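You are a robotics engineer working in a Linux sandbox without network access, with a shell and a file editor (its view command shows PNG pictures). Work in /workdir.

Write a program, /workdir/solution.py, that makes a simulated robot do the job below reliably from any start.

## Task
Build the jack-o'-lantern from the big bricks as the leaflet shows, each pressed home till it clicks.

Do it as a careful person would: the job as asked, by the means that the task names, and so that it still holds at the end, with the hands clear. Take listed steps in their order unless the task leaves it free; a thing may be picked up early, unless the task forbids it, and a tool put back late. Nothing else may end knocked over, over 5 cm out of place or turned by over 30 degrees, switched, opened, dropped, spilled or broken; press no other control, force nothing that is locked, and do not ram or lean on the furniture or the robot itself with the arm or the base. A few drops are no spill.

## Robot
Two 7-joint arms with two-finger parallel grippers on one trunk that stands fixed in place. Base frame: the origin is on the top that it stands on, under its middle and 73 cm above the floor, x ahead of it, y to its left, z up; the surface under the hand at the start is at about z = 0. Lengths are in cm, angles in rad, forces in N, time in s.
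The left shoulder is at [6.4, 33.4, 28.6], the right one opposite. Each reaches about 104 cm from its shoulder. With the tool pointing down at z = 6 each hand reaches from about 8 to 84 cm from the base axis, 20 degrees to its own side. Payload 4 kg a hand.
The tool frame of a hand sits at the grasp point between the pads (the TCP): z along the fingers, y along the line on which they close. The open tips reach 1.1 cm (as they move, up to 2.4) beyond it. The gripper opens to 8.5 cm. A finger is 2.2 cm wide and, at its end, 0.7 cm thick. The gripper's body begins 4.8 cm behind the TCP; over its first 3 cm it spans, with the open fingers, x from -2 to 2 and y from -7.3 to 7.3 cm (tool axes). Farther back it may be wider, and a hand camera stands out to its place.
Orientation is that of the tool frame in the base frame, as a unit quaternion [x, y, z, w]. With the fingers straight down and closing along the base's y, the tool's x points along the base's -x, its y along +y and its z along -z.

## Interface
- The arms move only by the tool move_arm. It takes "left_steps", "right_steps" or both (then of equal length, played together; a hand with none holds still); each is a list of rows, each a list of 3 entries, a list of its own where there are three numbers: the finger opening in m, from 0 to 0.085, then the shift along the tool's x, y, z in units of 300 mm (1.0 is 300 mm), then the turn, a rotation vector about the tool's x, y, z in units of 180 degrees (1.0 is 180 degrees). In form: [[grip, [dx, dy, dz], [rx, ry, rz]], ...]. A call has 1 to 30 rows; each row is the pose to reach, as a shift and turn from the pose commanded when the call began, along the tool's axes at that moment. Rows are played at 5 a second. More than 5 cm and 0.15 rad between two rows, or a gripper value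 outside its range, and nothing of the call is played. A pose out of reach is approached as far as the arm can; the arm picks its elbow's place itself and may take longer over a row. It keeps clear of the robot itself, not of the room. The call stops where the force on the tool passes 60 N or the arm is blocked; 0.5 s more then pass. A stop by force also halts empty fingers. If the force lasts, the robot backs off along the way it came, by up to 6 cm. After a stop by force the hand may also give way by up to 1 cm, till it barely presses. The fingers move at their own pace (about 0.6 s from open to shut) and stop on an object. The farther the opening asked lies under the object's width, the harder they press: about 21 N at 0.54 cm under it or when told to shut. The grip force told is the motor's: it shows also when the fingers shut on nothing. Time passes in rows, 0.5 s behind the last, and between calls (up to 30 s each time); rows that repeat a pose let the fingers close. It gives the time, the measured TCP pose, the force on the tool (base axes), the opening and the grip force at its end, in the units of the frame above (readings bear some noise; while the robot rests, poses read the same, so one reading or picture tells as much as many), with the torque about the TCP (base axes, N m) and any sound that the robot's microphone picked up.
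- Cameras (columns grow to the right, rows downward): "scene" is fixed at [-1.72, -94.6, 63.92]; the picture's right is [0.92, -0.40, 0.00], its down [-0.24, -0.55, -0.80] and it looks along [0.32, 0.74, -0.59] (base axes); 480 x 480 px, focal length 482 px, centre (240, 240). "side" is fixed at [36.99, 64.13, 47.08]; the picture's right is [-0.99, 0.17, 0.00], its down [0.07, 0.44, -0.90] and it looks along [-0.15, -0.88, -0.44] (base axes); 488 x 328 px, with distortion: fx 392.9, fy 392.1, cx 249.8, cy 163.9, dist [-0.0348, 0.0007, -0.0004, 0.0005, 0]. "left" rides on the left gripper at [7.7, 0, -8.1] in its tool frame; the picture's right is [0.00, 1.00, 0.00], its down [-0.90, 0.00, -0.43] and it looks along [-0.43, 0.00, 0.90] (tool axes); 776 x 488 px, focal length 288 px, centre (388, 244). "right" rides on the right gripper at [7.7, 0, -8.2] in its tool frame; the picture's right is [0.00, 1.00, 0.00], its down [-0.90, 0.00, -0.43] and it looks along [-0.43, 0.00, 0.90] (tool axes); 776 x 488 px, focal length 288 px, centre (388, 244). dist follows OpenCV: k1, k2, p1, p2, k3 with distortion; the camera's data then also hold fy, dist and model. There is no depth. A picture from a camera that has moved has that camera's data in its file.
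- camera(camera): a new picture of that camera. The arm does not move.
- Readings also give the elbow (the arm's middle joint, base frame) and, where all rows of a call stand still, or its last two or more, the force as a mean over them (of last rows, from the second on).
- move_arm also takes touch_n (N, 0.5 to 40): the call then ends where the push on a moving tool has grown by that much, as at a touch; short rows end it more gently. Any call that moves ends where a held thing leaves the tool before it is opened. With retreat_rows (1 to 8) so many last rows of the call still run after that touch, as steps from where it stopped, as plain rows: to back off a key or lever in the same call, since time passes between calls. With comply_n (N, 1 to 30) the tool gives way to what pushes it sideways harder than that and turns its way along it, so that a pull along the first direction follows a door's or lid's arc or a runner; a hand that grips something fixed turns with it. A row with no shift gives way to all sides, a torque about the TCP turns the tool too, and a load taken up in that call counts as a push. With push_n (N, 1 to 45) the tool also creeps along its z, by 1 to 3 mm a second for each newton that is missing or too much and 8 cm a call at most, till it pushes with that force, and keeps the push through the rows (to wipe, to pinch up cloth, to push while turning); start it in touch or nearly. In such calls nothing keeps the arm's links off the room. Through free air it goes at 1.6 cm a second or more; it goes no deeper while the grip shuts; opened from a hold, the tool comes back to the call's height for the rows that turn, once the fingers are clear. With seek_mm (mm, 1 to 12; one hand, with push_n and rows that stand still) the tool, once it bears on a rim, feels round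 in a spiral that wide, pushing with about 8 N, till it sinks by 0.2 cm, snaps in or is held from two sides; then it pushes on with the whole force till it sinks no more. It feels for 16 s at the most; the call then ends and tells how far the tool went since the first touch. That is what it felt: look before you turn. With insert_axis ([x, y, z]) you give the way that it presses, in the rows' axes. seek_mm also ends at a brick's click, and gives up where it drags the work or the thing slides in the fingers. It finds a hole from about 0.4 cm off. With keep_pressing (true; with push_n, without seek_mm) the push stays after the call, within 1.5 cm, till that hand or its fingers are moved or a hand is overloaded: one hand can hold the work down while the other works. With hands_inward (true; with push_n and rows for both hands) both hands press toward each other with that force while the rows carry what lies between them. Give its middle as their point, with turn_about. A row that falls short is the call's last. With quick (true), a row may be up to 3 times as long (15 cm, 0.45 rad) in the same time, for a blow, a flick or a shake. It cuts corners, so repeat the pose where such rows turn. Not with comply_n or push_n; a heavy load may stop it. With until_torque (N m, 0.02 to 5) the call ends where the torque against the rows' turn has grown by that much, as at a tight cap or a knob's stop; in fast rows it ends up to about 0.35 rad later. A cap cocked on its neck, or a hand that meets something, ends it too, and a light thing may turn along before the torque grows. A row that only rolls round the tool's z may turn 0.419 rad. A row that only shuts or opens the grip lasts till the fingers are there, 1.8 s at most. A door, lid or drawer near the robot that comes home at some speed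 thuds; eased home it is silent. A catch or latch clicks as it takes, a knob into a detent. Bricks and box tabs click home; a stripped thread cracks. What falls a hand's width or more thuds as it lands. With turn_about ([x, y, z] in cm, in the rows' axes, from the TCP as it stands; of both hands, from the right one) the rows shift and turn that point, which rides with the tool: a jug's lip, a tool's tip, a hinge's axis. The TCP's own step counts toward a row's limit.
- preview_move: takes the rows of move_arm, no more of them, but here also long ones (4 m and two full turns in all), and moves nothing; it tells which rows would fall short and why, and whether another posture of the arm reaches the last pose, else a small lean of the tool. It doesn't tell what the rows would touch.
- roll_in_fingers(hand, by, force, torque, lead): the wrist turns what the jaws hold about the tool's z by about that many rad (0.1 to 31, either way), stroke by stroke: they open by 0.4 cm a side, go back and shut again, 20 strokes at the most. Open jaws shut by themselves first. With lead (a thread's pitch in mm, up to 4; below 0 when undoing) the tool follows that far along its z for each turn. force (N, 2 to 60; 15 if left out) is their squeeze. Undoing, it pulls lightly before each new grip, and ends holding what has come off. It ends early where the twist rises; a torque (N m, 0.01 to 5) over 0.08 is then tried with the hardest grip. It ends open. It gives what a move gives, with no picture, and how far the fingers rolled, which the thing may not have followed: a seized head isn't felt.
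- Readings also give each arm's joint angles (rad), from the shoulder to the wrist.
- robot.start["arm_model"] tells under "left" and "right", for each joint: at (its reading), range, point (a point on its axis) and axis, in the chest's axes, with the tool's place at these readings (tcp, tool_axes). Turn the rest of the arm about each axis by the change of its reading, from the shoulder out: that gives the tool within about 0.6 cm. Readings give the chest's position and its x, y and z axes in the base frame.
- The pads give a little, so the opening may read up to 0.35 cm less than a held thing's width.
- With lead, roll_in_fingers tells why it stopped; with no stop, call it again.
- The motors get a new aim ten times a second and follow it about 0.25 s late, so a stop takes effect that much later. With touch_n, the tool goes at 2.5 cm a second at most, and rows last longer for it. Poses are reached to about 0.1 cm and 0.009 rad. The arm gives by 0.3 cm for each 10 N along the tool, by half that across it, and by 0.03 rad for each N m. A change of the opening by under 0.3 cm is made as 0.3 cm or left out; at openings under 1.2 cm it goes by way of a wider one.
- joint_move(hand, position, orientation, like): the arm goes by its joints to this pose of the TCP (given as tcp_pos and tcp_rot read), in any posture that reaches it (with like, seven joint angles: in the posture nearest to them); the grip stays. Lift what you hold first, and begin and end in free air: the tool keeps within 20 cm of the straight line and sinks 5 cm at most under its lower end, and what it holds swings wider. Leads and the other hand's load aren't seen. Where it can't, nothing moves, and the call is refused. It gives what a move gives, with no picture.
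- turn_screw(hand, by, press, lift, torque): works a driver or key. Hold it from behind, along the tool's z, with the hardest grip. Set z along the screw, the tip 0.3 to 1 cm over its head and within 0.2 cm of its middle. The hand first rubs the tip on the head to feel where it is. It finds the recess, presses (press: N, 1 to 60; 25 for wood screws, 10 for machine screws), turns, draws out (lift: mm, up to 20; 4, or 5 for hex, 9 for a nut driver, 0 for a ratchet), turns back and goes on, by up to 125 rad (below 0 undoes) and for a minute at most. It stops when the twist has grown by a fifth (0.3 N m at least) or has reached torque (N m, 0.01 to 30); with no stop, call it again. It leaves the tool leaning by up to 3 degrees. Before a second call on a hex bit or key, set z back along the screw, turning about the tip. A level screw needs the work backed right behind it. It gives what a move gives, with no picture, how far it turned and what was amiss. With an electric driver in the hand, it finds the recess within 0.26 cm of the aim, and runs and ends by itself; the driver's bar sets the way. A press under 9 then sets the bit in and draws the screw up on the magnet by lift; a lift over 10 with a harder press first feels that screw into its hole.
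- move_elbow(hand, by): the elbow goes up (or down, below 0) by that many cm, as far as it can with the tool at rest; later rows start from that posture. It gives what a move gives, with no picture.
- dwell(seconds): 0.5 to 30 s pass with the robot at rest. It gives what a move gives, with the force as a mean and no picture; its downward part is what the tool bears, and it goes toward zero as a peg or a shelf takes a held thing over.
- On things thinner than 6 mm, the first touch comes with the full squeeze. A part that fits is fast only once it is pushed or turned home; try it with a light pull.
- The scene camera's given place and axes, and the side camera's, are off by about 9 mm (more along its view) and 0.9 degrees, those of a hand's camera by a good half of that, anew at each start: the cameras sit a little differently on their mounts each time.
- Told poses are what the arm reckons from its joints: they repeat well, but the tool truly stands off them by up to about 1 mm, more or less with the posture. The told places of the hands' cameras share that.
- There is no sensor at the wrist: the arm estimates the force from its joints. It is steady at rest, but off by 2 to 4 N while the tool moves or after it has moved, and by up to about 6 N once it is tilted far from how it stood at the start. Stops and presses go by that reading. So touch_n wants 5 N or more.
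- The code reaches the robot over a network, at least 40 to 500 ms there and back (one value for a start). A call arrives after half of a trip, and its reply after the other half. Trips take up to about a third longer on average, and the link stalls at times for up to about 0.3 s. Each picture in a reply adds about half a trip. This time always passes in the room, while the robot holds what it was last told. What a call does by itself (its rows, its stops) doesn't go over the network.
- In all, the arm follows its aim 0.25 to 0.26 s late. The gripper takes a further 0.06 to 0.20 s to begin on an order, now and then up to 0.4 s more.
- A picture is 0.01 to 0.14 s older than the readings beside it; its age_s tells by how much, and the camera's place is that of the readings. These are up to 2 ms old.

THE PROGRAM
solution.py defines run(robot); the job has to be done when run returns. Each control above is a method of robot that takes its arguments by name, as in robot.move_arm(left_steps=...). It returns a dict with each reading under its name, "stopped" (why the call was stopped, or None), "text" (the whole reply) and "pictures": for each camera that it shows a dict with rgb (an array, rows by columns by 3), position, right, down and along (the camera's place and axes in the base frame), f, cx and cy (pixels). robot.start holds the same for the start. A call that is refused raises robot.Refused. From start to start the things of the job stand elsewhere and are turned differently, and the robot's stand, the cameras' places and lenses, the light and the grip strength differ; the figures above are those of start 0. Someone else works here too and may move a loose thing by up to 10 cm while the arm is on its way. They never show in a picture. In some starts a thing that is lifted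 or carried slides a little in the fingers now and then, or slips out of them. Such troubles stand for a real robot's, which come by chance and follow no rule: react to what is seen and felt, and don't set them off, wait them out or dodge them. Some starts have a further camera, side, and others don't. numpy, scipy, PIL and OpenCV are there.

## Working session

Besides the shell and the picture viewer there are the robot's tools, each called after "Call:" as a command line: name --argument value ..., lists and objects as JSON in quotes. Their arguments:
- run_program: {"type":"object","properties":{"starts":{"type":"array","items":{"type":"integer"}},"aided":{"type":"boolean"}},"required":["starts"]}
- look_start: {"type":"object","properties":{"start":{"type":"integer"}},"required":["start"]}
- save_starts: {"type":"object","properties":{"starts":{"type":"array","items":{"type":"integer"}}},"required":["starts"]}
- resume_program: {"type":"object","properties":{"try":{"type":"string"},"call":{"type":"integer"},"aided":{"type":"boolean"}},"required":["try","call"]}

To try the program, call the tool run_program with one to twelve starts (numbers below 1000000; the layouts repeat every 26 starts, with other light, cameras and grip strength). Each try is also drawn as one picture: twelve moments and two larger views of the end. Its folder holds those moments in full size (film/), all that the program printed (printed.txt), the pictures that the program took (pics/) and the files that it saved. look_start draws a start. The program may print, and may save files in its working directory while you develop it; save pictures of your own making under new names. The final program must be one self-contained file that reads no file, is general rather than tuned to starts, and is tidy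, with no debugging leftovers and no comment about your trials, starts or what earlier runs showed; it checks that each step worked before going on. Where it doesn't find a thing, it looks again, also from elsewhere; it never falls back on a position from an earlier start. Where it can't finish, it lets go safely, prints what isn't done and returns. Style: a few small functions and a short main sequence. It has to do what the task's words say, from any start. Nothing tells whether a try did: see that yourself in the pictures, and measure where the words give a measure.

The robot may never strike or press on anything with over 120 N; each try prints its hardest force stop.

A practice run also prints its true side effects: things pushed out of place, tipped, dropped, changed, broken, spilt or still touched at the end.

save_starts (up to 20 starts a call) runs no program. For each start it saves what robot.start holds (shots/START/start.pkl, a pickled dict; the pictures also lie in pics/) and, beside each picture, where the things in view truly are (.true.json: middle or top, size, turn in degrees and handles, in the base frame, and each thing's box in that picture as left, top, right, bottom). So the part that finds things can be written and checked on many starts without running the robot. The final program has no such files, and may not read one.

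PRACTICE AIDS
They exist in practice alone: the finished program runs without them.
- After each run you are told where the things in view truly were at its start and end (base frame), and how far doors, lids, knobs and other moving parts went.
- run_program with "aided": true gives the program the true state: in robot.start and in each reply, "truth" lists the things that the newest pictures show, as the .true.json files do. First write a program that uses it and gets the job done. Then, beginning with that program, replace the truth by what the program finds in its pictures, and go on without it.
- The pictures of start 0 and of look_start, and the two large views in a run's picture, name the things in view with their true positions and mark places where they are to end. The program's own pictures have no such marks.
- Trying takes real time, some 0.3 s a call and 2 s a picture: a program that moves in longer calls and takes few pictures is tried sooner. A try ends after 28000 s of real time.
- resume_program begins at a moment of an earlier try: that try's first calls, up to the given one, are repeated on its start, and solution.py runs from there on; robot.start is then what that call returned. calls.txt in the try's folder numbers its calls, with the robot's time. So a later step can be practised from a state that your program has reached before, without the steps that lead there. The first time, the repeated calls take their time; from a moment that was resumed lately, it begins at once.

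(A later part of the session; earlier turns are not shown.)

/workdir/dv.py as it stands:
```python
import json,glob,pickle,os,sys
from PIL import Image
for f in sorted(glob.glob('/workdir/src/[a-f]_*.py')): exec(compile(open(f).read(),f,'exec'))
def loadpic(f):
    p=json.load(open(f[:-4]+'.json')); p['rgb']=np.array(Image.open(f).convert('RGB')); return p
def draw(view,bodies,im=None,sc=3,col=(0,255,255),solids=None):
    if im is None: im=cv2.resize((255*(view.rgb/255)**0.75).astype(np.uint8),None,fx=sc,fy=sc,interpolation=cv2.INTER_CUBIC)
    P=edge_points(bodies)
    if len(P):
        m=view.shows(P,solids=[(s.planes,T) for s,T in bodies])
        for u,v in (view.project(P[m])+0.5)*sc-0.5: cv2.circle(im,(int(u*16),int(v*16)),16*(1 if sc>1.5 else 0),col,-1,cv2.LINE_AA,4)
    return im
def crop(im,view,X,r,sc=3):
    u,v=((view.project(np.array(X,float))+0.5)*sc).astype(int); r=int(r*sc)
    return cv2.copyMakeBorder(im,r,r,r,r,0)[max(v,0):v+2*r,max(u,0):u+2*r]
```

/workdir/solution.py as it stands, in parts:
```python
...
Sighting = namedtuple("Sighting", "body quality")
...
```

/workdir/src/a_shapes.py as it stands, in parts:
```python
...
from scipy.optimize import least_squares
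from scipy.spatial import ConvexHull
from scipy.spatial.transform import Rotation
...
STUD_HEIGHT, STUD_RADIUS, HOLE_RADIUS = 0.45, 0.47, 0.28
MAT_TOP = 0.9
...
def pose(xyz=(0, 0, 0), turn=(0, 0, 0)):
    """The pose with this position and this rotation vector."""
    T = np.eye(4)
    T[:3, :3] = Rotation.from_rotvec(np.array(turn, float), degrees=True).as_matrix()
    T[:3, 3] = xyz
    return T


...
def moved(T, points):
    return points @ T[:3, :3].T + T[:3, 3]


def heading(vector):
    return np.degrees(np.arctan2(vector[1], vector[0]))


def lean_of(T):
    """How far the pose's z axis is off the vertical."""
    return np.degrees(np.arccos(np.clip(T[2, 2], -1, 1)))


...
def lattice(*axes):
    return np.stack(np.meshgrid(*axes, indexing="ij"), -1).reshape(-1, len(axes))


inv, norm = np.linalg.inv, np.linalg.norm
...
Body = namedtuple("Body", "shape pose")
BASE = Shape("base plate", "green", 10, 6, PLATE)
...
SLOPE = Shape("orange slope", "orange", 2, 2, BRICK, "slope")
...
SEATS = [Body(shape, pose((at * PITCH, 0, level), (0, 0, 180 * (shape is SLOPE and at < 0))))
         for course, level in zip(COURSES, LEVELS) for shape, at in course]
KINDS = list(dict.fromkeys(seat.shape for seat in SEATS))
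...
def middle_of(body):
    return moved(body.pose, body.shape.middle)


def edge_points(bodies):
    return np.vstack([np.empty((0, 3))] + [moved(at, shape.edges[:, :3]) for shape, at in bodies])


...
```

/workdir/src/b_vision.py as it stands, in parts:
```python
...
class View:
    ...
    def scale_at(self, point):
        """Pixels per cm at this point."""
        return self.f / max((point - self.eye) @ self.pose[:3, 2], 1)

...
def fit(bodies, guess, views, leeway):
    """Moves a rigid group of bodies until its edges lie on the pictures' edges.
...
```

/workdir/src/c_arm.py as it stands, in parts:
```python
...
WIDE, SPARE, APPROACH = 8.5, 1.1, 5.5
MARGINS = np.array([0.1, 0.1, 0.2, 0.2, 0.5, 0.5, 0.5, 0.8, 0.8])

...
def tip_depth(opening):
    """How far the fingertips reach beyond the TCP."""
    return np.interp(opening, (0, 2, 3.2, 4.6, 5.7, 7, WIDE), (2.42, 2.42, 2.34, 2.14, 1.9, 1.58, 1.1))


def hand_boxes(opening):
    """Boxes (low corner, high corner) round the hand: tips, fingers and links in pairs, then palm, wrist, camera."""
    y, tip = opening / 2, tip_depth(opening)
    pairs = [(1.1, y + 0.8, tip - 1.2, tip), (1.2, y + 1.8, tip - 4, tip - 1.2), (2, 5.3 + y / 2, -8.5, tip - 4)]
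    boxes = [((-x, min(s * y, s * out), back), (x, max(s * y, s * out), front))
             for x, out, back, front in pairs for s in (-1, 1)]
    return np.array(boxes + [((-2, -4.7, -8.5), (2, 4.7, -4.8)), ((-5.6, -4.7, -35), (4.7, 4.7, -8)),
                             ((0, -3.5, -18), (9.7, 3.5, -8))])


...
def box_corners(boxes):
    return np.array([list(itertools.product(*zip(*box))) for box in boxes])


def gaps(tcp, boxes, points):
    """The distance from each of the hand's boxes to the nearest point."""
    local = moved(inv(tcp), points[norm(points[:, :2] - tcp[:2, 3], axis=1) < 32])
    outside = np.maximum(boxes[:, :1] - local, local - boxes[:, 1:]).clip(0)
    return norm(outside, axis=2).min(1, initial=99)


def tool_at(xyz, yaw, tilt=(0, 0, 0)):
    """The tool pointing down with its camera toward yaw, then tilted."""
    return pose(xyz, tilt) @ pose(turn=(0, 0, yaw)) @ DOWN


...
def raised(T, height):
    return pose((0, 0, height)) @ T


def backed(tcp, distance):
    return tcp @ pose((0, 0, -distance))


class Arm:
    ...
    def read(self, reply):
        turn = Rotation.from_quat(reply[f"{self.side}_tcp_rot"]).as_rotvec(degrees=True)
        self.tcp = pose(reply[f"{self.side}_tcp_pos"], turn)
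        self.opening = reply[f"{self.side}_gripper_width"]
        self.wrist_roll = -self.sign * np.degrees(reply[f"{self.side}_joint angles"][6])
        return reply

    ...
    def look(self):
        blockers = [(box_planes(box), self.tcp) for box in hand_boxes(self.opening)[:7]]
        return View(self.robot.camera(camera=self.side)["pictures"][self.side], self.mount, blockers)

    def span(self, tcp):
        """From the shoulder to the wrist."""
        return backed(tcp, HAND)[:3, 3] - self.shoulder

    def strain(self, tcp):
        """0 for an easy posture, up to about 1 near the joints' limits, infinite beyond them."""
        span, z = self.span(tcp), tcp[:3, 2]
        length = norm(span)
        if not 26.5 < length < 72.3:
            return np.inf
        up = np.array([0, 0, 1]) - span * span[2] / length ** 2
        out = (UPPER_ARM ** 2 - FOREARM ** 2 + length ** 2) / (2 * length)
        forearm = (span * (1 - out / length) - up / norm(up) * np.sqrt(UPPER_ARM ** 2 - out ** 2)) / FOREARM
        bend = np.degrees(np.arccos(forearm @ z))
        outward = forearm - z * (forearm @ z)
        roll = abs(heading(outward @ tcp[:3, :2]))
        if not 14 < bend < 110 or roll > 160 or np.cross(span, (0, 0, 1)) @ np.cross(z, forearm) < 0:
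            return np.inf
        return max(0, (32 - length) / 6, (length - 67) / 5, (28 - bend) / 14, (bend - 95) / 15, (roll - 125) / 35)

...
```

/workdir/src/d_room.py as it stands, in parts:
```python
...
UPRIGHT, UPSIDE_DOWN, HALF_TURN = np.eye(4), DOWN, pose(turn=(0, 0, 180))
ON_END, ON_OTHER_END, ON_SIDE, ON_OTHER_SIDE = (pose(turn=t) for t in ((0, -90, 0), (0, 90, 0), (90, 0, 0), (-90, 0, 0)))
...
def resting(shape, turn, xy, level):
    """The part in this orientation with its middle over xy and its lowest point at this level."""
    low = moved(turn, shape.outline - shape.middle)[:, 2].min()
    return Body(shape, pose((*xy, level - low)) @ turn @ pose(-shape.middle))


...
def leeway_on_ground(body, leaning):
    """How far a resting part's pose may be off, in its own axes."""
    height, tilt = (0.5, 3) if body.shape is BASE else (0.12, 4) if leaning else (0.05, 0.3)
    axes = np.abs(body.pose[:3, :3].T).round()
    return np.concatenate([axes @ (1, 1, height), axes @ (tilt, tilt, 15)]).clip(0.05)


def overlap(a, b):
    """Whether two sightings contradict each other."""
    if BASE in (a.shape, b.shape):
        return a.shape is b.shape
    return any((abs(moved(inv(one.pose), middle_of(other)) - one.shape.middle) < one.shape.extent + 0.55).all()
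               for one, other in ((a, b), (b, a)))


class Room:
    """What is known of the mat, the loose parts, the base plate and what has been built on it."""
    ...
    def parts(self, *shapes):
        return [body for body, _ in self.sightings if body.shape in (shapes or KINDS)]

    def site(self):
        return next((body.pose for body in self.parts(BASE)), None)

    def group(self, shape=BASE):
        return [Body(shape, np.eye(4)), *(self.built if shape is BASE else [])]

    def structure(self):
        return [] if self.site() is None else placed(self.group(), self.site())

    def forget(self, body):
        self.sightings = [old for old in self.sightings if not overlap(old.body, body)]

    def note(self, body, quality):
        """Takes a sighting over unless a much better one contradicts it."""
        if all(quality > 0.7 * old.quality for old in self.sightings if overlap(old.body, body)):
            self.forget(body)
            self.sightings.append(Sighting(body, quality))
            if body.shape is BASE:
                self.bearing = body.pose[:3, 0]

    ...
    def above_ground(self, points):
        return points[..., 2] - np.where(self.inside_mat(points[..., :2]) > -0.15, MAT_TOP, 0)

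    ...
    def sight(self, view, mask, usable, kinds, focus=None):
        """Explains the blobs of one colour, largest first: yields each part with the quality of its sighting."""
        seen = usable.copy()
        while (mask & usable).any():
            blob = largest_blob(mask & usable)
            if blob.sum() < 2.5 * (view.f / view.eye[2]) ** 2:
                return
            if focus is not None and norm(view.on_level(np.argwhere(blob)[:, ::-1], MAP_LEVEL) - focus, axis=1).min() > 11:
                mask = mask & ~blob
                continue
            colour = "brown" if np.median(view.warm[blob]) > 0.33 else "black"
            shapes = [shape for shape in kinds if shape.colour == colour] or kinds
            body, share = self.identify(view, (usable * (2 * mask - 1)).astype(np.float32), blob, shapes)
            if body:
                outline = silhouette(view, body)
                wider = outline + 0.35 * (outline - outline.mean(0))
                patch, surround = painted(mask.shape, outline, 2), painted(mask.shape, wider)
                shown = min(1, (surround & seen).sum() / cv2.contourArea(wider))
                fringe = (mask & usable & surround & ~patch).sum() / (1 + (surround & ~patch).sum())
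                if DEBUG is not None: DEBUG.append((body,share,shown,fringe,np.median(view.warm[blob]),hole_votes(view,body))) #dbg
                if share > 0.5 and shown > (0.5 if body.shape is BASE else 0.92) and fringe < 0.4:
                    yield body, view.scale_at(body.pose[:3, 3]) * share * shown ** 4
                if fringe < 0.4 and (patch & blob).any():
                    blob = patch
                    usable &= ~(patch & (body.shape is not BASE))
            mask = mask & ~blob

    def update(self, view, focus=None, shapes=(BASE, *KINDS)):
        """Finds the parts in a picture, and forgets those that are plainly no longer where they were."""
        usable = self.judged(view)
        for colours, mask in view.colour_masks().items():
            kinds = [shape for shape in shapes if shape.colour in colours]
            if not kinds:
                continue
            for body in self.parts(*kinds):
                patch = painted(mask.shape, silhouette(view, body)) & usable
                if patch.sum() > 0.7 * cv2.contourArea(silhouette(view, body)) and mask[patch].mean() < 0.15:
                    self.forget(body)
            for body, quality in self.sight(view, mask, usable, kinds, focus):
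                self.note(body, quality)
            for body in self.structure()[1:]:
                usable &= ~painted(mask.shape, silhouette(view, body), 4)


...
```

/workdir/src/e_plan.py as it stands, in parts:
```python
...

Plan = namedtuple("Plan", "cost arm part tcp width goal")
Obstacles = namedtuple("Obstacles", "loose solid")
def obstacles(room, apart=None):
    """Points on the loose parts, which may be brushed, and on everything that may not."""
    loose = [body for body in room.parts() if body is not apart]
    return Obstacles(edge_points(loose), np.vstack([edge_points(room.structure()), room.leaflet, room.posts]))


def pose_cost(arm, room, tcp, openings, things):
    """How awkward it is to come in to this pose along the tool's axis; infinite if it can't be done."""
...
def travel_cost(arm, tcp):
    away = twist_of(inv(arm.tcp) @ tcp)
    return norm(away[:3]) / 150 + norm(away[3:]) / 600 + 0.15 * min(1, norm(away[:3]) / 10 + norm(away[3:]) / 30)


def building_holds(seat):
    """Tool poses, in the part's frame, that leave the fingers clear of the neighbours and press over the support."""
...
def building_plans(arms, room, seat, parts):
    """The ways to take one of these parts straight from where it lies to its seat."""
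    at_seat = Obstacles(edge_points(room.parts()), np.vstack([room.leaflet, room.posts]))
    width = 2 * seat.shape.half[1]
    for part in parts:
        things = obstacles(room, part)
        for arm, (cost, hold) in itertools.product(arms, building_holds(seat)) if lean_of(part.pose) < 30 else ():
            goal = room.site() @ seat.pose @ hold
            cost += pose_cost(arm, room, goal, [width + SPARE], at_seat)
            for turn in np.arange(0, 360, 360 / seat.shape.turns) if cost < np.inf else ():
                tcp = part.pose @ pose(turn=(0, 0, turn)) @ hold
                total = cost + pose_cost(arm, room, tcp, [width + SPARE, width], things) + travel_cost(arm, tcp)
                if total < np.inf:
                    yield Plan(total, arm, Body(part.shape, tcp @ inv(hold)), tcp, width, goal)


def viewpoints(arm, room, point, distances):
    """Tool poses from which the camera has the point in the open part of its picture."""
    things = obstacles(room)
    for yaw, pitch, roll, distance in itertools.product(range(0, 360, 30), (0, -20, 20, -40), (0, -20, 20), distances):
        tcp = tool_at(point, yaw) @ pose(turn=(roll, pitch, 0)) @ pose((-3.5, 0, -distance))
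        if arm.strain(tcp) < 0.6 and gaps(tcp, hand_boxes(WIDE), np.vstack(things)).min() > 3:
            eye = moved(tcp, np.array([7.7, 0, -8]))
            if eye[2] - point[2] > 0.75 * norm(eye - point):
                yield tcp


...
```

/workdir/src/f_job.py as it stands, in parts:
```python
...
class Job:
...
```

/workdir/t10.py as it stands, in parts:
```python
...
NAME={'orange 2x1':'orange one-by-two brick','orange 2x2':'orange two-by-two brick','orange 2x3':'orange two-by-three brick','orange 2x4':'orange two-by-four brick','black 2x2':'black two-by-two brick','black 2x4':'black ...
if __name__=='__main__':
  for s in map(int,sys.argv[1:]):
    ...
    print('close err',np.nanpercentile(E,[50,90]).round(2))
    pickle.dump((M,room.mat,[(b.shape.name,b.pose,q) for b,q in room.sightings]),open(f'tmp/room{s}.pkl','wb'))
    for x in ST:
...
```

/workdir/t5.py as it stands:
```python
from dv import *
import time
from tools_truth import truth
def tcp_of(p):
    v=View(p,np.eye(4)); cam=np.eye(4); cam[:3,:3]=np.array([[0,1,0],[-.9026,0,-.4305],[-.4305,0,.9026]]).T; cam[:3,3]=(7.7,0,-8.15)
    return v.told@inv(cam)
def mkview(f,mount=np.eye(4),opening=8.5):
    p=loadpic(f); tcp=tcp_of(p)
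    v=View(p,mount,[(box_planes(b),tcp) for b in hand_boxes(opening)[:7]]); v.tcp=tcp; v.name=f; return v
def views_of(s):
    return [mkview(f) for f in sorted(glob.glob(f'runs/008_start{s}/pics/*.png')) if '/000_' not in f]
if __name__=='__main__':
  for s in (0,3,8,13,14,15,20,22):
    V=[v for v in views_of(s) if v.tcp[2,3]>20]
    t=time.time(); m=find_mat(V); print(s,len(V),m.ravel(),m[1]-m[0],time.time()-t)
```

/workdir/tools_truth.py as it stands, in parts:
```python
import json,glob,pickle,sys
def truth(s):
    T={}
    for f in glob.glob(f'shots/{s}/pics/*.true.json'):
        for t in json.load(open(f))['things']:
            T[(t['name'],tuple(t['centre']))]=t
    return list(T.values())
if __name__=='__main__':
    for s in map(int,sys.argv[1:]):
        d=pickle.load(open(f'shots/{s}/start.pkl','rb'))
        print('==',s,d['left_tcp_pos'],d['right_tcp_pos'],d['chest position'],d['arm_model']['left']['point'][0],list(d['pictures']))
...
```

```bash
cd /workdir && cat > off.py <<'E'
import dv
from dv import *
class Fake:
    def __init__(s,k): s.start=pickle.load(open(f'shots/{k}/start.pkl','rb'))
SH={s.name:s for s in [BASE,*KINDS]}
def desc(b): 
    m=middle_of(b); return f"{b.shape.name} {m.round(1)} yaw {heading(b.pose[:3,0]):.0f} lean {lean_of(b.pose):.0f}"
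def load(s,f=None):
    M,mat,S=pickle.load(open(f or f'tmp/room{s}.pkl','rb'))
    job=Job(Fake(s%26)); old=dv.find_mat; dv.find_mat=lambda v:mat; job.room=Room([],job.arms[0].posts); dv.find_mat=old
    job.room.sightings=[Sighting(Body(SH[n],P),q) for n,P,q in S]
    return job
def why(arm,room,tcp,op,things):
    if max(arm.strain(tcp),arm.strain(backed(tcp,APPROACH)))==np.inf: return f'strain{norm(arm.span(tcp)):.0f}'
    boxes=hand_boxes(op); c=moved(tcp,box_corners(boxes))
    if (room.above_ground(c).min(1)<MARGINS/2).any(): return 'ground'
    if (gaps(tcp,boxes,things.solid)<MARGINS).any(): return 'solid'
    if (gaps(tcp,boxes,things.loose)<0.05).any(): return 'loose'
    return 'ok'
if __name__=='__main__':
  for s in map(int,sys.argv[1:]):
    job=load(s); room=job.room; print('==',s)
    for part in room.parts():
        seat=next(x for x in SEATS if x.shape is part.shape)
        if not list(building_plans(job.arms,room,seat,[part])):
            th=obstacles(room,part)
            print(desc(part),[sorted({why(a,room,part.pose@pose(turn=(0,0,t))@h,4.3,th) for c,h in building_holds(seat) for t in np.arange(0,360,360/part.shape.turns)}) for a in job.arms])
E
python off.py 0 13 22
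```

```text
== 0
green 2x3 plate [16.5  8.2  0.8] yaw 155 lean 14 [['solid', 'strain26'], ['ground', 'solid']]
orange 2x3 [ 20.  -48.7   1.9] yaw 137 lean 0 [['strain83', 'strain84'], ['strain21', 'strain22']]
orange 2x3 [ 27.  -50.8   1.9] yaw 167 lean 0 [['strain87'], ['strain27', 'strain28', 'strain29']]
orange 2x2 [ 19.6 -54.9   1.9] yaw 12 lean 0 [['strain89', 'strain90'], ['strain26']]
brown 2x2 [ 18.8 -42.    1.9] yaw 67 lean 0 [['strain77'], ['strain17']]
== 13
green 2x3 plate [21.1 45.   1.2] yaw 40 lean 0 [['strain19', 'strain20'], ['strain80', 'strain81']]
orange 2x1 [11.8 43.   1.4] yaw 99 lean 21 [['strain13', 'strain14'], ['strain78', 'strain79']]
orange 2x3 [14.4 25.9  1.8] yaw 66 lean 0 [['strain13'], ['solid', 'strain59', 'strain60', 'strain61']]
orange slope [29.3 36.8  1.9] yaw -169 lean 0 [['strain24'], ['strain74']]
orange slope [41.6 29.8  1.9] yaw -1 lean 0 [['ok', 'strain36'], ['strain73']]
black 2x2 [14.7 37.2  1.8] yaw 56 lean 0 [['strain11'], ['solid']]
orange 2x1 [11.  12.4  1.4] yaw -168 lean 120 [['strain56', 'strain57'], ['strain63']]
brown 2x2 [11.5  3.   1.2] yaw -1 lean 20 [['solid'], ['solid']]
orange 2x3 [ 27.  -39.9   1.9] yaw 113 lean 0 [['strain76', 'strain77'], ['strain22', 'strain23']]
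== 22
orange slope [25.4 40.1  1.9] yaw 34 lean 0 [['strain21'], ['strain76']]
orange 2x1 [21.  41.4  1.9] yaw 172 lean 0 [['strain17', 'strain18'], ['strain77']]
yellow 2x2 [37.4 53.7  1.4] yaw 47 lean 180 [['strain71'], ['strain111']]
orange slope [17.  31.9  1.8] yaw -52 lean 0 [['strain12'], ['solid']]
orange 2x1 [15.  38.5  0.8] yaw 83 lean 90 [['ground', 'strain40', 'strain41'], ['strain95']]
orange 2x3 [ 30.7 -41.1   1.9] yaw 157 lean 0 [['strain78', 'strain79'], ['strain26', 'strain27']]
orange 2x2 [ 23.1 -42.1   1.9] yaw 31 lean 0 [['strain77', 'strain78'], ['strain20']]
orange 2x3 [ 43.4 -37.9   1.8] yaw 85 lean 0 [['strain80', 'strain81'], ['loose']]
orange 2x3 [ 17.1 -32.    1.8] yaw 62 lean 0 [['solid'], ['strain12', 'strain13']]
yellow 2x2 [ 47.1 -15.8   1.9] yaw 55 lean 0 [['solid', 'strain64'], ['solid']]
```

```bash
cd /workdir && python - <<'E'
s=open('/workdir/src/c_arm.py').read()
s=s.replace("MARGINS = np.array([0.1, 0.1, 0.2, 0.2, 0.5, 0.5, 0.5, 0.8, 0.8])","MARGINS = np.array([0.1, 0.1, 0.2, 0.2, 0.4, 0.4, 0.5, 0.5, 0.5, 0.8, 0.8])")
s=s.replace('''    pairs = [(1.1, y + 0.8, tip - 1.2, tip), (1.2, y + 1.8, tip - 4, tip - 1.2), (2, 5.3 + y / 2, -8.5, tip - 4)]
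''','''    pairs = [(1.1, y + 0.8, tip - 1.2, tip), (1.2, y + 1.8, tip - 4, tip - 1.2),
             (2, y + 3.2, tip - 6, tip - 4), (2, 5.3 + y / 2, -8.5, tip - 6)]
''')
s=s.replace("hand_boxes(self.opening)[:7]","hand_boxes(self.opening)[:-2]").replace("14 < bend","10 < bend").replace("(28 - bend) / 14","(26 - bend) / 16")
open('/workdir/src/c_arm.py','w').write(s)
s=open('t5.py').read().replace("[:7]","[:-2]"); open('t5.py','w').write(s)
s=open('/workdir/src/d_room.py').read()
s=s.replace("if share > 0.5 and shown","if share > 0.55 and shown")
s=s.replace('''mask[patch].mean() < 0.15:
                    self.forget(body)
''','''mask[patch].mean() < 0.15:
                    self.forget(body)
                    self.recognise(view, body)
''')
s=s.replace('''    def update(self, view''','''    def recognise(self, view, body):
        """Notes a part again if its edges are where they were, whatever glare has done to its colour."""
        result = fit(self.group(body.shape), body.pose, [view], leeway_on_ground(body, 3 < lean_of(body.pose) % 90 < 87))
        if result.share > 0.65 and result.found > 20 and not any(overlap(body, old.body) for old in self.sightings):
            self.note(Body(body.shape, result.pose), view.scale_at(body.pose[:3, 3]) * result.share / 2)

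    def update(self, view''')
open('/workdir/src/d_room.py','w').write(s)
s=open('/workdir/src/e_plan.py').read()
a=s.index('def viewpoints')
s=s[:a]+'''def flips_needed(shape, T):
    """How many quarter turns in the fingers it takes to stand a part upright."""
    x, y, z = T[2, :3]
    return 0 if z > 0.7 else 2 if z < -0.7 or shape is SLOPE and abs(y) > 0.7 else 1


def off_ground(room, tcp, width):
    """The pose, raised as far as the fingertips need."""
    tips = moved(tcp, box_corners(hand_boxes(width)[:2]))
    return raised(tcp, max(0, 0.13 - room.above_ground(tips).min()))


def moving_holds(room, part):
    """Grips at any slant on a part that lies in any way: cost, tool pose and width, the best first."""
    shape, at = part
    inside = moved(at, shape.middle + shape.extent * lattice(*[np.linspace(-0.9, 0.9, 9)] * 3))
    holds = []
    for axis, sign in itertools.product((1, 2) if shape is SLOPE else (1, 0, 2), (1, -1)):
        across, studs = sign * at[:3, axis], STUD_HEIGHT * (axis == 2 and bool(shape.studs))
        if abs(across[2]) > 0.5:
            continue
        width = 2 * shape.extent[axis] + studs
        middle = moved(at, shape.middle + (-0.4 * (shape is SLOPE), 0, studs / 2))
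        level = tool_at(middle, heading(across) + 90) @ pose(turn=(-np.degrees(np.arcsin(across[2])), 0, 0))
        for pitch, roll, slide in itertools.product((0, 15, -15, 30, -30, 40, -40, 50, -50, 60, -60), (0, 15, -15), (0, 0.7, -0.7)):
            tcp = level @ pose((slide, 0, 0), (0, pitch, 0))
            tcp = off_ground(room, backed(tcp, tip_depth(width) - 0.35), width)
            local = moved(inv(tcp), inside)
            area = ((abs(local[:, 0]) < 1.1) & (local[:, 2] < tip_depth(width))).mean() * 8 * shape.extent.prod() / width
            if area > 0.25:
                cost = (pitch / 60) ** 2 + abs(roll) / 15 + abs(slide) / 7 + 0.3 / area + width / 10 + (axis == 2)
                holds.append((cost, tcp, roll, width))
    return sorted(holds, key=lambda hold: hold[0])


def free_spots(room, part, keep_clear):
    """Places on the mat with room for the fingers round a part, the nearest and roomiest first."""
    (near, low), (far, high) = room.mat
    spots = lattice(np.arange(near + 4, far - 6, 2), np.arange(low + 5, high - 5, 2))
    taken = np.vstack([obstacles(room, part).loose, edge_points(room.structure()), keep_clear])
    space = cKDTree(taken[:, :2]).query(spots)[0] - norm(part.shape.half)
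    cost = norm(spots - middle_of(part)[:2], axis=1) / 30 + (4 - space).clip(0) / 2
    return [spots[k] for k in np.argsort(cost) if space[k] > 1.5]


def setting_down(arms, arm, room, part, hold, width, spots):
    """A tool pose that leaves a held part where it is easier to take, with its cost; None if there is none."""
    things, seat = obstacles(room, part), next(seat for seat in SEATS[len(room.built):] + SEATS if seat.shape is part.shape)
    builders = [other for other in arms if any(other.strain(room.site() @ seat.pose @ T) < 1 for _, T in building_holds(seat))]
    spots = [xy for xy in spots if any(32 < norm(xy - other.shoulder[:2]) < 64 for other in builders or arms)]
    ways = [rest for rest in (UPRIGHT, ON_END, ON_OTHER_END, ON_SIDE, ON_OTHER_SIDE)
            if (rest @ inv(hold))[2, 2] < -0.48 and abs((rest @ inv(hold))[2, 1]) < 0.3
            and flips_needed(part.shape, rest) <= flips_needed(part.shape, part.pose)]
    for rest in sorted(ways, key=lambda rest: flips_needed(part.shape, rest)):
        for xy in [xy for xy in spots if norm(xy - arm.shoulder[:2]) < 75][:40]:
            bodies = [resting(part.shape, pose(turn=(0, 0, yaw)) @ rest, xy, MAT_TOP) for yaw in range(0, 360, 30)]
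            goals = [off_ground(room, body.pose @ inv(hold), width) for body in bodies]
            for goal in sorted(goals, key=lambda T: arm.strain(T) + travel_cost(arm, T))[:4]:
                cost = pose_cost(arm, room, goal, [width + SPARE], things)
                if cost < 1:
                    return cost + 3 * flips_needed(part.shape, rest), goal
    return None


def moving_plans(arms, room, part, keep_clear):
    """A few ways to take a part and put it down somewhere better."""
    things, spots = obstacles(room, part), free_spots(room, part, keep_clear)
    grips = []
    for (cost, aligned, roll, width), arm in itertools.product(moving_holds(room, part), arms):
        tcp = off_ground(room, aligned @ pose((0, 0, 2)) @ pose(turn=(roll, 0, 0)) @ pose((0, 0, -2)), width)
        cost += pose_cost(arm, room, tcp, [width + SPARE, width], things) + travel_cost(arm, tcp)
        if cost < np.inf:
            grips.append(Plan(cost, arm, part, tcp, width, inv(aligned) @ part.pose, None))
    left = flips_needed(part.shape, part.pose)
    plans = []
    for plan in sorted(grips, key=lambda plan: plan.cost):
        end = setting_down(arms, plan.arm, room, part, plan.hold, plan.width, spots)
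        if end:
            plans.append(plan._replace(cost=plan.cost + end[0], goal=end[1]))
        if sum(plan.cost < 3 * max(left, 1) + 1 for plan in plans) >= 3:
            break
    return plans


'''+s[a:]
s=s.replace('"cost arm part tcp width goal"','"cost arm part tcp width hold goal"')
s=s.replace("yield Plan(total, arm, Body(part.shape, tcp @ inv(hold)), tcp, width, goal)","yield Plan(total, arm, part, tcp, width, inv(hold), None)")
open('/workdir/src/e_plan.py','w').write(s)
s=open('/workdir/src/a_shapes.py').read()
s=s.replace("import ConvexHull","import ConvexHull, cKDTree")
open('/workdir/src/a_shapes.py','w').write(s)
E
cat > t12.py <<'E'
from off import *
import time
for s in map(int,sys.argv[1:]):
    job=load(s); room=job.room; print('==',s)
    wall=moved(room.site(),lattice(np.arange(-11,11.1),(-6,0,6),[0]))
    for part in room.parts():
        seat=next(x for x in SEATS if x.shape is part.shape)
        if not list(building_plans(job.arms,room,seat,[part])):
            t=time.time(); P=sorted(moving_plans(job.arms,room,part,wall),key=lambda p:p.cost)
            if P:
                p=P[0]; print(desc(part),'|',p.arm.side,f'c{p.cost:.1f} w{p.width:.1f} tilt {180-lean_of(p.tcp):.0f}',(p.goal@p.hold)[:3,3].round(1),f'{lean_of(p.goal@p.hold):.0f}',f'{time.time()-t:.1f}s')
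            else: print(desc(part),'NONE',f'{time.time()-t:.1f}s')
E
python t12.py 0 13 22
```

```text
== 0
green 2x3 plate [16.5  8.2  0.8] yaw 155 lean 14 | left c1.8 w3.2 tilt 7 [22.1  9.6  1.1] 0 1.6s
orange 2x3 [ 20.  -48.7   1.9] yaw 137 lean 0 | right c1.4 w3.2 tilt 30 [ 28.1 -60.4   0.9] 0 1.0s
orange 2x2 [ 19.6 -54.9   1.9] yaw 12 lean 0 | right c1.1 w3.2 tilt 15 [ 24.1 -60.4   0.9] 0 0.8s
brown 2x2 [ 18.8 -42.    1.9] yaw 67 lean 0 | left c1.3 w3.2 tilt 30 [ 44.1 -22.4   0.9] 0 1.1s
== 13
green 2x3 plate [21.1 45.   1.2] yaw 40 lean 0 | right c3.2 w4.8 tilt 21 [25.1 26.6  0.9] 0 0.7s
orange 2x1 [11.8 43.   1.4] yaw 99 lean 21 | left c4.1 w3.2 tilt 44 [35.1 22.6  0.9] 0 3.9s
orange 2x3 [14.4 25.9  1.8] yaw 66 lean 0 | right c1.4 w4.8 tilt 15 [17.1 26.6  0.9] 0 1.3s
orange slope [29.3 36.8  1.9] yaw -169 lean 0 | left c1.3 w3.2 tilt 15 [27.1 26.6  0.9] 0 0.5s
orange slope [41.6 29.8  1.9] yaw -1 lean 0 | left c1.1 w3.2 tilt 15 [41.1 30.6  0.9] 0 0.6s
black 2x2 [14.7 37.2  1.8] yaw 56 lean 0 | right c1.8 w3.2 tilt 30 [23.1 26.6  0.9] 0 0.7s
orange 2x1 [11.  12.4  1.4] yaw -168 lean 120 | right c3.9 w3.2 tilt 1 [23.9 22.1  1.9] 90 12.8s
brown 2x2 [11.5  3.   1.2] yaw -1 lean 20 | right c1.5 w3.2 tilt 30 [25.1 18.6  0.9] 0 2.9s
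orange 2x3 [ 27.  -39.9   1.9] yaw 113 lean 0 | left c1.5 w3.2 tilt 15 [ 39.1 -21.4   0.9] 0 0.7s
== 22
orange slope [25.4 40.1  1.9] yaw 34 lean 0 | right c2.3 w3.2 tilt 21 [24.6 26.6  0.9] 0 0.4s
orange 2x1 [21.  41.4  1.9] yaw 172 lean 0 | left c2.0 w3.2 tilt 30 [22.6 26.6  0.9] 0 0.6s
yellow 2x2 [37.4 53.7  1.4] yaw 47 lean 180 | left c7.7 w3.2 tilt 40 [42.1 33.8  2.5] 90 9.5s
orange slope [17.  31.9  1.8] yaw -52 lean 0 | right c1.4 w3.2 tilt 30 [20.6 28.6  0.9] 0 0.5s
orange 2x1 [15.  38.5  0.8] yaw 83 lean 90 | right c5.6 w3.2 tilt 30 [21.8 26.1  1.7] 90 0.7s
orange 2x2 [ 23.1 -42.1   1.9] yaw 31 lean 0 | right c1.5 w3.2 tilt 30 [ 24.6 -25.4   0.9] 0 0.7s
orange 2x3 [ 43.4 -37.9   1.8] yaw 85 lean 0 | right c1.5 w4.8 tilt 0 [ 42.6 -45.4   0.9] 0 0.9s
orange 2x3 [ 17.1 -32.    1.8] yaw 62 lean 0 | left c1.6 w3.2 tilt 40 [ 20.6 -27.4   0.9] 0 0.9s
yellow 2x2 [ 47.1 -15.8   1.9] yaw 55 lean 0 | right c1.0 w3.2 tilt 15 [ 42.6 -13.4   0.9] 0 1.4s
```

```bash
cd /workdir && ls && wc -l src/*.py && cat src/a_shapes.py
```

```text
col.py
dv.py
exp.py
lib_dev.py
mont.py
off.py
pics
runs
shots
solution.py
src
start0
t1.py
t10.py
t11.py
t12.py
t2.py
t3.py
t4.py
t5.py
t6.py
t7.py
t8.py
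t9.py
tmp
tools_montage.py
tools_truth.py
  142 src/a_shapes.py
  111 src/b_vision.py
  176 src/c_arm.py
  285 src/d_room.py
  178 src/e_plan.py
   58 src/f_job.py
  950 total
"""Builds the leaflet's jack-o'-lantern from the big bricks, guided by the two hand cameras.

Lengths are in cm, angles in degrees, poses are 4x4 matrices in the base frame.
"""
import itertools
from collections import namedtuple

import cv2
import numpy as np
from scipy.optimize import least_squares
from scipy.spatial import ConvexHull, cKDTree
from scipy.spatial.transform import Rotation

PITCH, BRICK, PLATE = 1.6, 1.92, 0.64
STUD_HEIGHT, STUD_RADIUS, HOLE_RADIUS = 0.45, 0.47, 0.28
MAT_TOP = 0.9
AROUND = np.array([(np.cos(t), np.sin(t), 0) for t in np.arange(8) * np.pi / 4])


# ---------------------------------------------------------------- poses

def pose(xyz=(0, 0, 0), turn=(0, 0, 0)):
    """The pose with this position and this rotation vector."""
    T = np.eye(4)
    T[:3, :3] = Rotation.from_rotvec(np.array(turn, float), degrees=True).as_matrix()
    T[:3, 3] = xyz
    return T


def turn_of(T):
    return Rotation.from_matrix(T[:3, :3]).as_rotvec(degrees=True)


def twist_of(T):
    return np.concatenate([T[:3, 3], turn_of(T)])


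def moved(T, points):
    return points @ T[:3, :3].T + T[:3, 3]


def heading(vector):
    return np.degrees(np.arctan2(vector[1], vector[0]))


def lean_of(T):
    """How far the pose's z axis is off the vertical."""
    return np.degrees(np.arccos(np.clip(T[2, 2], -1, 1)))


def wrapped(angle):
    return (angle + 180) % 360 - 180


def lattice(*axes):
    return np.stack(np.meshgrid(*axes, indexing="ij"), -1).reshape(-1, len(axes))


inv, norm = np.linalg.inv, np.linalg.norm


# ---------------------------------------------------------------- parts

class Shape:
    """A convex prism along y with studs; its origin is the middle of its underside."""

    def __init__(self, name, colour, cols, rows, height, top="studs"):
        self.name, self.colour, self.height, self.top = name, colour, height, top
        self.half = a, b = cols * PITCH / 2 - 0.01, rows * PITCH / 2 - 0.01
        crest = [(a, 0.35), (0, height)] if top == "slope" else [(a, height)]
        profile = [(-a, 0), (a, 0), *crest, (-a, height)]
        near, far = (np.array([(x, y, z) for x, z in profile]) for y in (-b, b))
        self.planes = np.unique(ConvexHull([*near, *far]).equations.round(6), axis=0)
        stud_cols = {"studs": cols, "slope": 1, "smooth": 0}[top]
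        self.studs = [np.array([(i - (cols - 1) / 2) * PITCH, (j - (rows - 1) / 2) * PITCH, height + STUD_HEIGHT])
                      for i in range(stud_cols) for j in range(rows)]
        self.outline = np.vstack([near, far, *(stud + STUD_RADIUS * AROUND for stud in self.studs)])
        self.middle, self.extent = np.array([0, 0, height / 2]), np.array([a, b, height / 2])
        self.turns = 1 if top == "slope" else 4 if cols == rows else 2

        # Edge samples: point, direction, and whether it lies on the rim of a stud's hole.
        samples = []
        for p, q in [*zip(near, far), *zip(near, np.roll(near, 1, 0)), *zip(far, np.roll(far, 1, 0))]:
            count = max(1, round(norm(q - p) / 0.3))
            samples += [(*(p + (q - p) * (k + 0.5) / count), *(q - p) / norm(q - p), 0) for k in range(count)]
        samples += [(*(stud + HOLE_RADIUS * r), -r[1], r[0], 0, 1) for stud in self.studs for r in AROUND]
        self.edges = np.array(samples)


Body = namedtuple("Body", "shape pose")

BASE = Shape("base plate", "green", 10, 6, PLATE)
ORANGE_1, ORANGE_2, ORANGE_3, ORANGE_4 = (Shape(f"orange 2x{n}", "orange", n, 2, BRICK) for n in (1, 2, 3, 4))
BLACK_2, BLACK_4 = (Shape(f"black 2x{n}", "black", n, 2, BRICK) for n in (2, 4))
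YELLOW = Shape("yellow 2x2", "yellow", 2, 2, BRICK)
SLOPE = Shape("orange slope", "orange", 2, 2, BRICK, "slope")
LEAF = Shape("green 2x3 plate", "green", 3, 2, PLATE)
STALK = Shape("brown 2x2", "brown", 2, 2, BRICK)
TILE = Shape("brown tile", "brown", 2, 2, PLATE, "smooth")

# The leaflet, step by step: each part with its middle, in studs from the middle of the base plate.
COURSES = [
    [(ORANGE_3, -1.5), (ORANGE_3, 1.5)],
    [(BLACK_4, 0), (ORANGE_2, -3), (ORANGE_2, 3)],
    [(YELLOW, 0), (ORANGE_3, -2.5), (ORANGE_3, 2.5)],
    [(ORANGE_2, 0), (BLACK_2, -2), (BLACK_2, 2), (ORANGE_1, -3.5), (ORANGE_1, 3.5)],
    [(ORANGE_4, 0), (SLOPE, -3), (SLOPE, 3)],
    [(LEAF, -0.5)],
    [(STALK, 0)],
    [(TILE, 0)],
]
LEVELS = PLATE + np.cumsum([0] + [course[0][0].height for course in COURSES])
SEATS = [Body(shape, pose((at * PITCH, 0, level), (0, 0, 180 * (shape is SLOPE and at < 0))))
         for course, level in zip(COURSES, LEVELS) for shape, at in course]
KINDS = list(dict.fromkeys(seat.shape for seat in SEATS))


def placed(bodies, T):
    return [Body(shape, T @ at) for shape, at in bodies]


def middle_of(body):
    return moved(body.pose, body.shape.middle)


def edge_points(bodies):
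    return np.vstack([np.empty((0, 3))] + [moved(at, shape.edges[:, :3]) for shape, at in bodies])


def hidden(points, eye, solids):
    """Which points are hidden from the eye by any of the solids, each given as (planes, pose)."""
    out = np.zeros(len(points), bool)
    for planes, T in solids:
        back = inv(T)
        local = moved(back, points)
        height = local @ planes[:, :3].T + planes[:, 3] + 0.015
        rate = (moved(back, eye) - local) @ planes[:, :3].T + 1e-12
        cross = -height / rate
        enter = np.where(rate < 0, cross, 0).max(1).clip(0)
        leave = np.where(rate > 0, cross, 1).min(1)
        out |= enter < leave
    return out
```

```bash
cd /workdir && cat src/b_vision.py
```

```text
# ---------------------------------------------------------------- pictures

class View:
    """A picture with the pose of its camera and the solids that block parts of it."""

    def __init__(self, picture, mount, blockers=()):
        self.told = np.eye(4)
        self.told[:3] = np.column_stack([picture[key] for key in ("right", "down", "along", "position")])
        self.told[:3, :3] = Rotation.from_matrix(self.told[:3, :3]).as_matrix()
        self.remount(mount)
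        self.f, self.centre = picture["f"], np.array([picture["cx"], picture["cy"]]) - 0.5
        self.rgb = cv2.GaussianBlur(picture["rgb"].astype(np.float32), (0, 0), 0.7)
        self.blockers = list(blockers)

        # Against the picture's own grey and as logarithms: red over green, green over blue, and green.
        log = np.log(self.rgb + 4)
        neutral = (np.ptp(log, axis=2) < 0.5) & (self.rgb[..., 1] > 50)
        red, green, blue = np.moveaxis(log - np.median(log[neutral] if neutral.any() else log[0], axis=0), 2, 0)
        self.warm, self.deep, self.light = red - green, green - blue, green

    def remount(self, mount):
        self.pose = self.told @ mount
        self.eye = self.pose[:3, 3]

    def colour_masks(self):
        warm, red = self.warm, self.warm + self.light
        masks = {("green",): warm < -0.35,
                 ("orange",): (warm > 0.45) & (red > -0.3),
                 ("yellow",): (warm > 0.1) & (warm < 0.45) & (self.deep > 1.1) & (red > -0.5),
                 ("black", "brown"): (warm > -0.35) & np.where(warm > 0.35, red < -0.3, self.light < -1.15)}
        return {colours: cv2.morphologyEx(mask.astype(np.uint8), cv2.MORPH_OPEN, np.ones((3, 3))) > 0
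                for colours, mask in masks.items()}

    def project(self, points):
        local = (points - self.eye) @ self.pose[:3, :3]
        return self.centre + self.f * local[..., :2] / local[..., 2:].clip(0.1)

    def scale_at(self, point):
        """Pixels per cm at this point."""
        return self.f / max((point - self.eye) @ self.pose[:3, 2], 1)

    def on_level(self, pixels, z):
        """Where the rays through these pixels meet the height z."""
        flat = (np.asarray(pixels, float) - self.centre) / self.f
        rays = flat @ self.pose[:3, :2].T + self.pose[:3, 2]
        return self.eye + rays * (z - self.eye[2]) / np.minimum(rays[..., 2:], -0.05)

    def sample(self, pixels):
        return cv2.remap(self.rgb, pixels.astype(np.float32), None, cv2.INTER_LINEAR, borderMode=cv2.BORDER_REPLICATE)

    def shows(self, points, margin=4, solids=()):
        pixels = self.project(points)
        inside = ((pixels > margin) & (pixels < np.array(self.rgb.shape[1::-1]) - margin)).all(1)
        return inside & ~hidden(points, self.eye, [*self.blockers, *solids])

    def edges_near(self, points, directions, is_rim, reach):
        """Looks across each model edge: how far the picture's edge is (px), its contrast, and px per cm of shift."""
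        pixels = self.project(points)
        along = self.project(points + 0.01 * directions) - pixels
        across = np.column_stack([along[:, 1], -along[:, 0]]) / norm(along, axis=1, keepdims=True).clip(1e-9)
        steps = np.arange(-reach - 1.5, reach + 1.6, 0.5)
        profile = np.sqrt(self.sample(pixels[:, None] + steps[:, None] * across[:, None]) + 4)
        change = profile[:, 2:] - profile[:, :-2]
        contrast = norm(change, axis=2)
        contrast[is_rim[:, None] & (change.sum(2) > 0)] = 0
        left, mid, right = contrast[:, :-2], contrast[:, 1:-1], contrast[:, 2:]
        peaks = np.where((mid >= left) & (mid > right), mid, 0) * np.exp(-0.5 * (steps[2:-2] / reach) ** 2)
        best = np.arange(len(points)), peaks.argmax(1)
        bend = np.minimum(left[best] + right[best] - 2 * mid[best], -1e-6)
        offset = steps[2:-2][best[1]] + 0.25 * np.clip((left[best] - right[best]) / bend, -1, 1)
        gain = np.column_stack([((self.project(points + 0.01 * axis) - pixels) * across).sum(1) for axis in np.eye(3)])
        return offset, np.where(peaks[best] > 0, mid[best], 0), gain * 100


Fit = namedtuple("Fit", "pose found missing share")


def fit(bodies, guess, views, leeway):
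    """Moves a rigid group of bodies until its edges lie on the pictures' edges.

    leeway says how far each of the six coordinates, in the group's axes, may be off the guess.
    found and missing count the visible edge samples with and without a match.
    """
    points = edge_points(bodies)
    directions = np.vstack([shape.edges[:, 3:6] @ at[:3, :3].T for shape, at in bodies])
    is_rim = np.concatenate([shape.edges[:, 6] > 0 for shape, _ in bodies])
    stiffness, T = np.diag(1 / np.square(np.array(leeway, float))), guess
    scale = max(view.scale_at(guess[:3, 3]) for view in views)
    for stage, reach in enumerate(np.maximum((0.4 * scale, 0.25 * scale, 0.12 * scale, 0), (4, 3, 2, 1.5))):
        solids = [(shape.planes, at) for shape, at in placed(bodies, T)]
        shown = [view.shows(moved(T, points), solids=solids) & ~(is_rim & (stage == 0)) for view in views]
        for _ in range(3):
            normal, pull = stiffness.copy(), -stiffness @ twist_of(inv(guess) @ T)
            found = missing = 0
            for view, use in zip(views, shown):
                if not use.any():
                    continue
                offset, contrast, gain = view.edges_near(moved(T, points[use]), directions[use] @ T[:3, :3].T,
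                                                         is_rim[use], reach)
                gain = gain @ T[:3, :3]
                rows = np.hstack([gain, np.radians(np.cross(points[use], gain))])
                weight = contrast ** 2 / (contrast ** 2 + 0.5 ** 2) / (1 + (2 * offset / reach) ** 2) / reach ** 2
                normal += rows.T @ (rows * weight[:, None])
                pull += rows.T @ (offset * weight)
                matched = (np.abs(offset) < 1) & (contrast > 0.35)
                found, missing = found + matched.sum(), missing + (~matched).sum()
            step = np.linalg.solve(normal, pull)
            T = T @ pose(step[:3], step[3:])
    return Fit(T, found, missing, found / (found + missing + 1))
```

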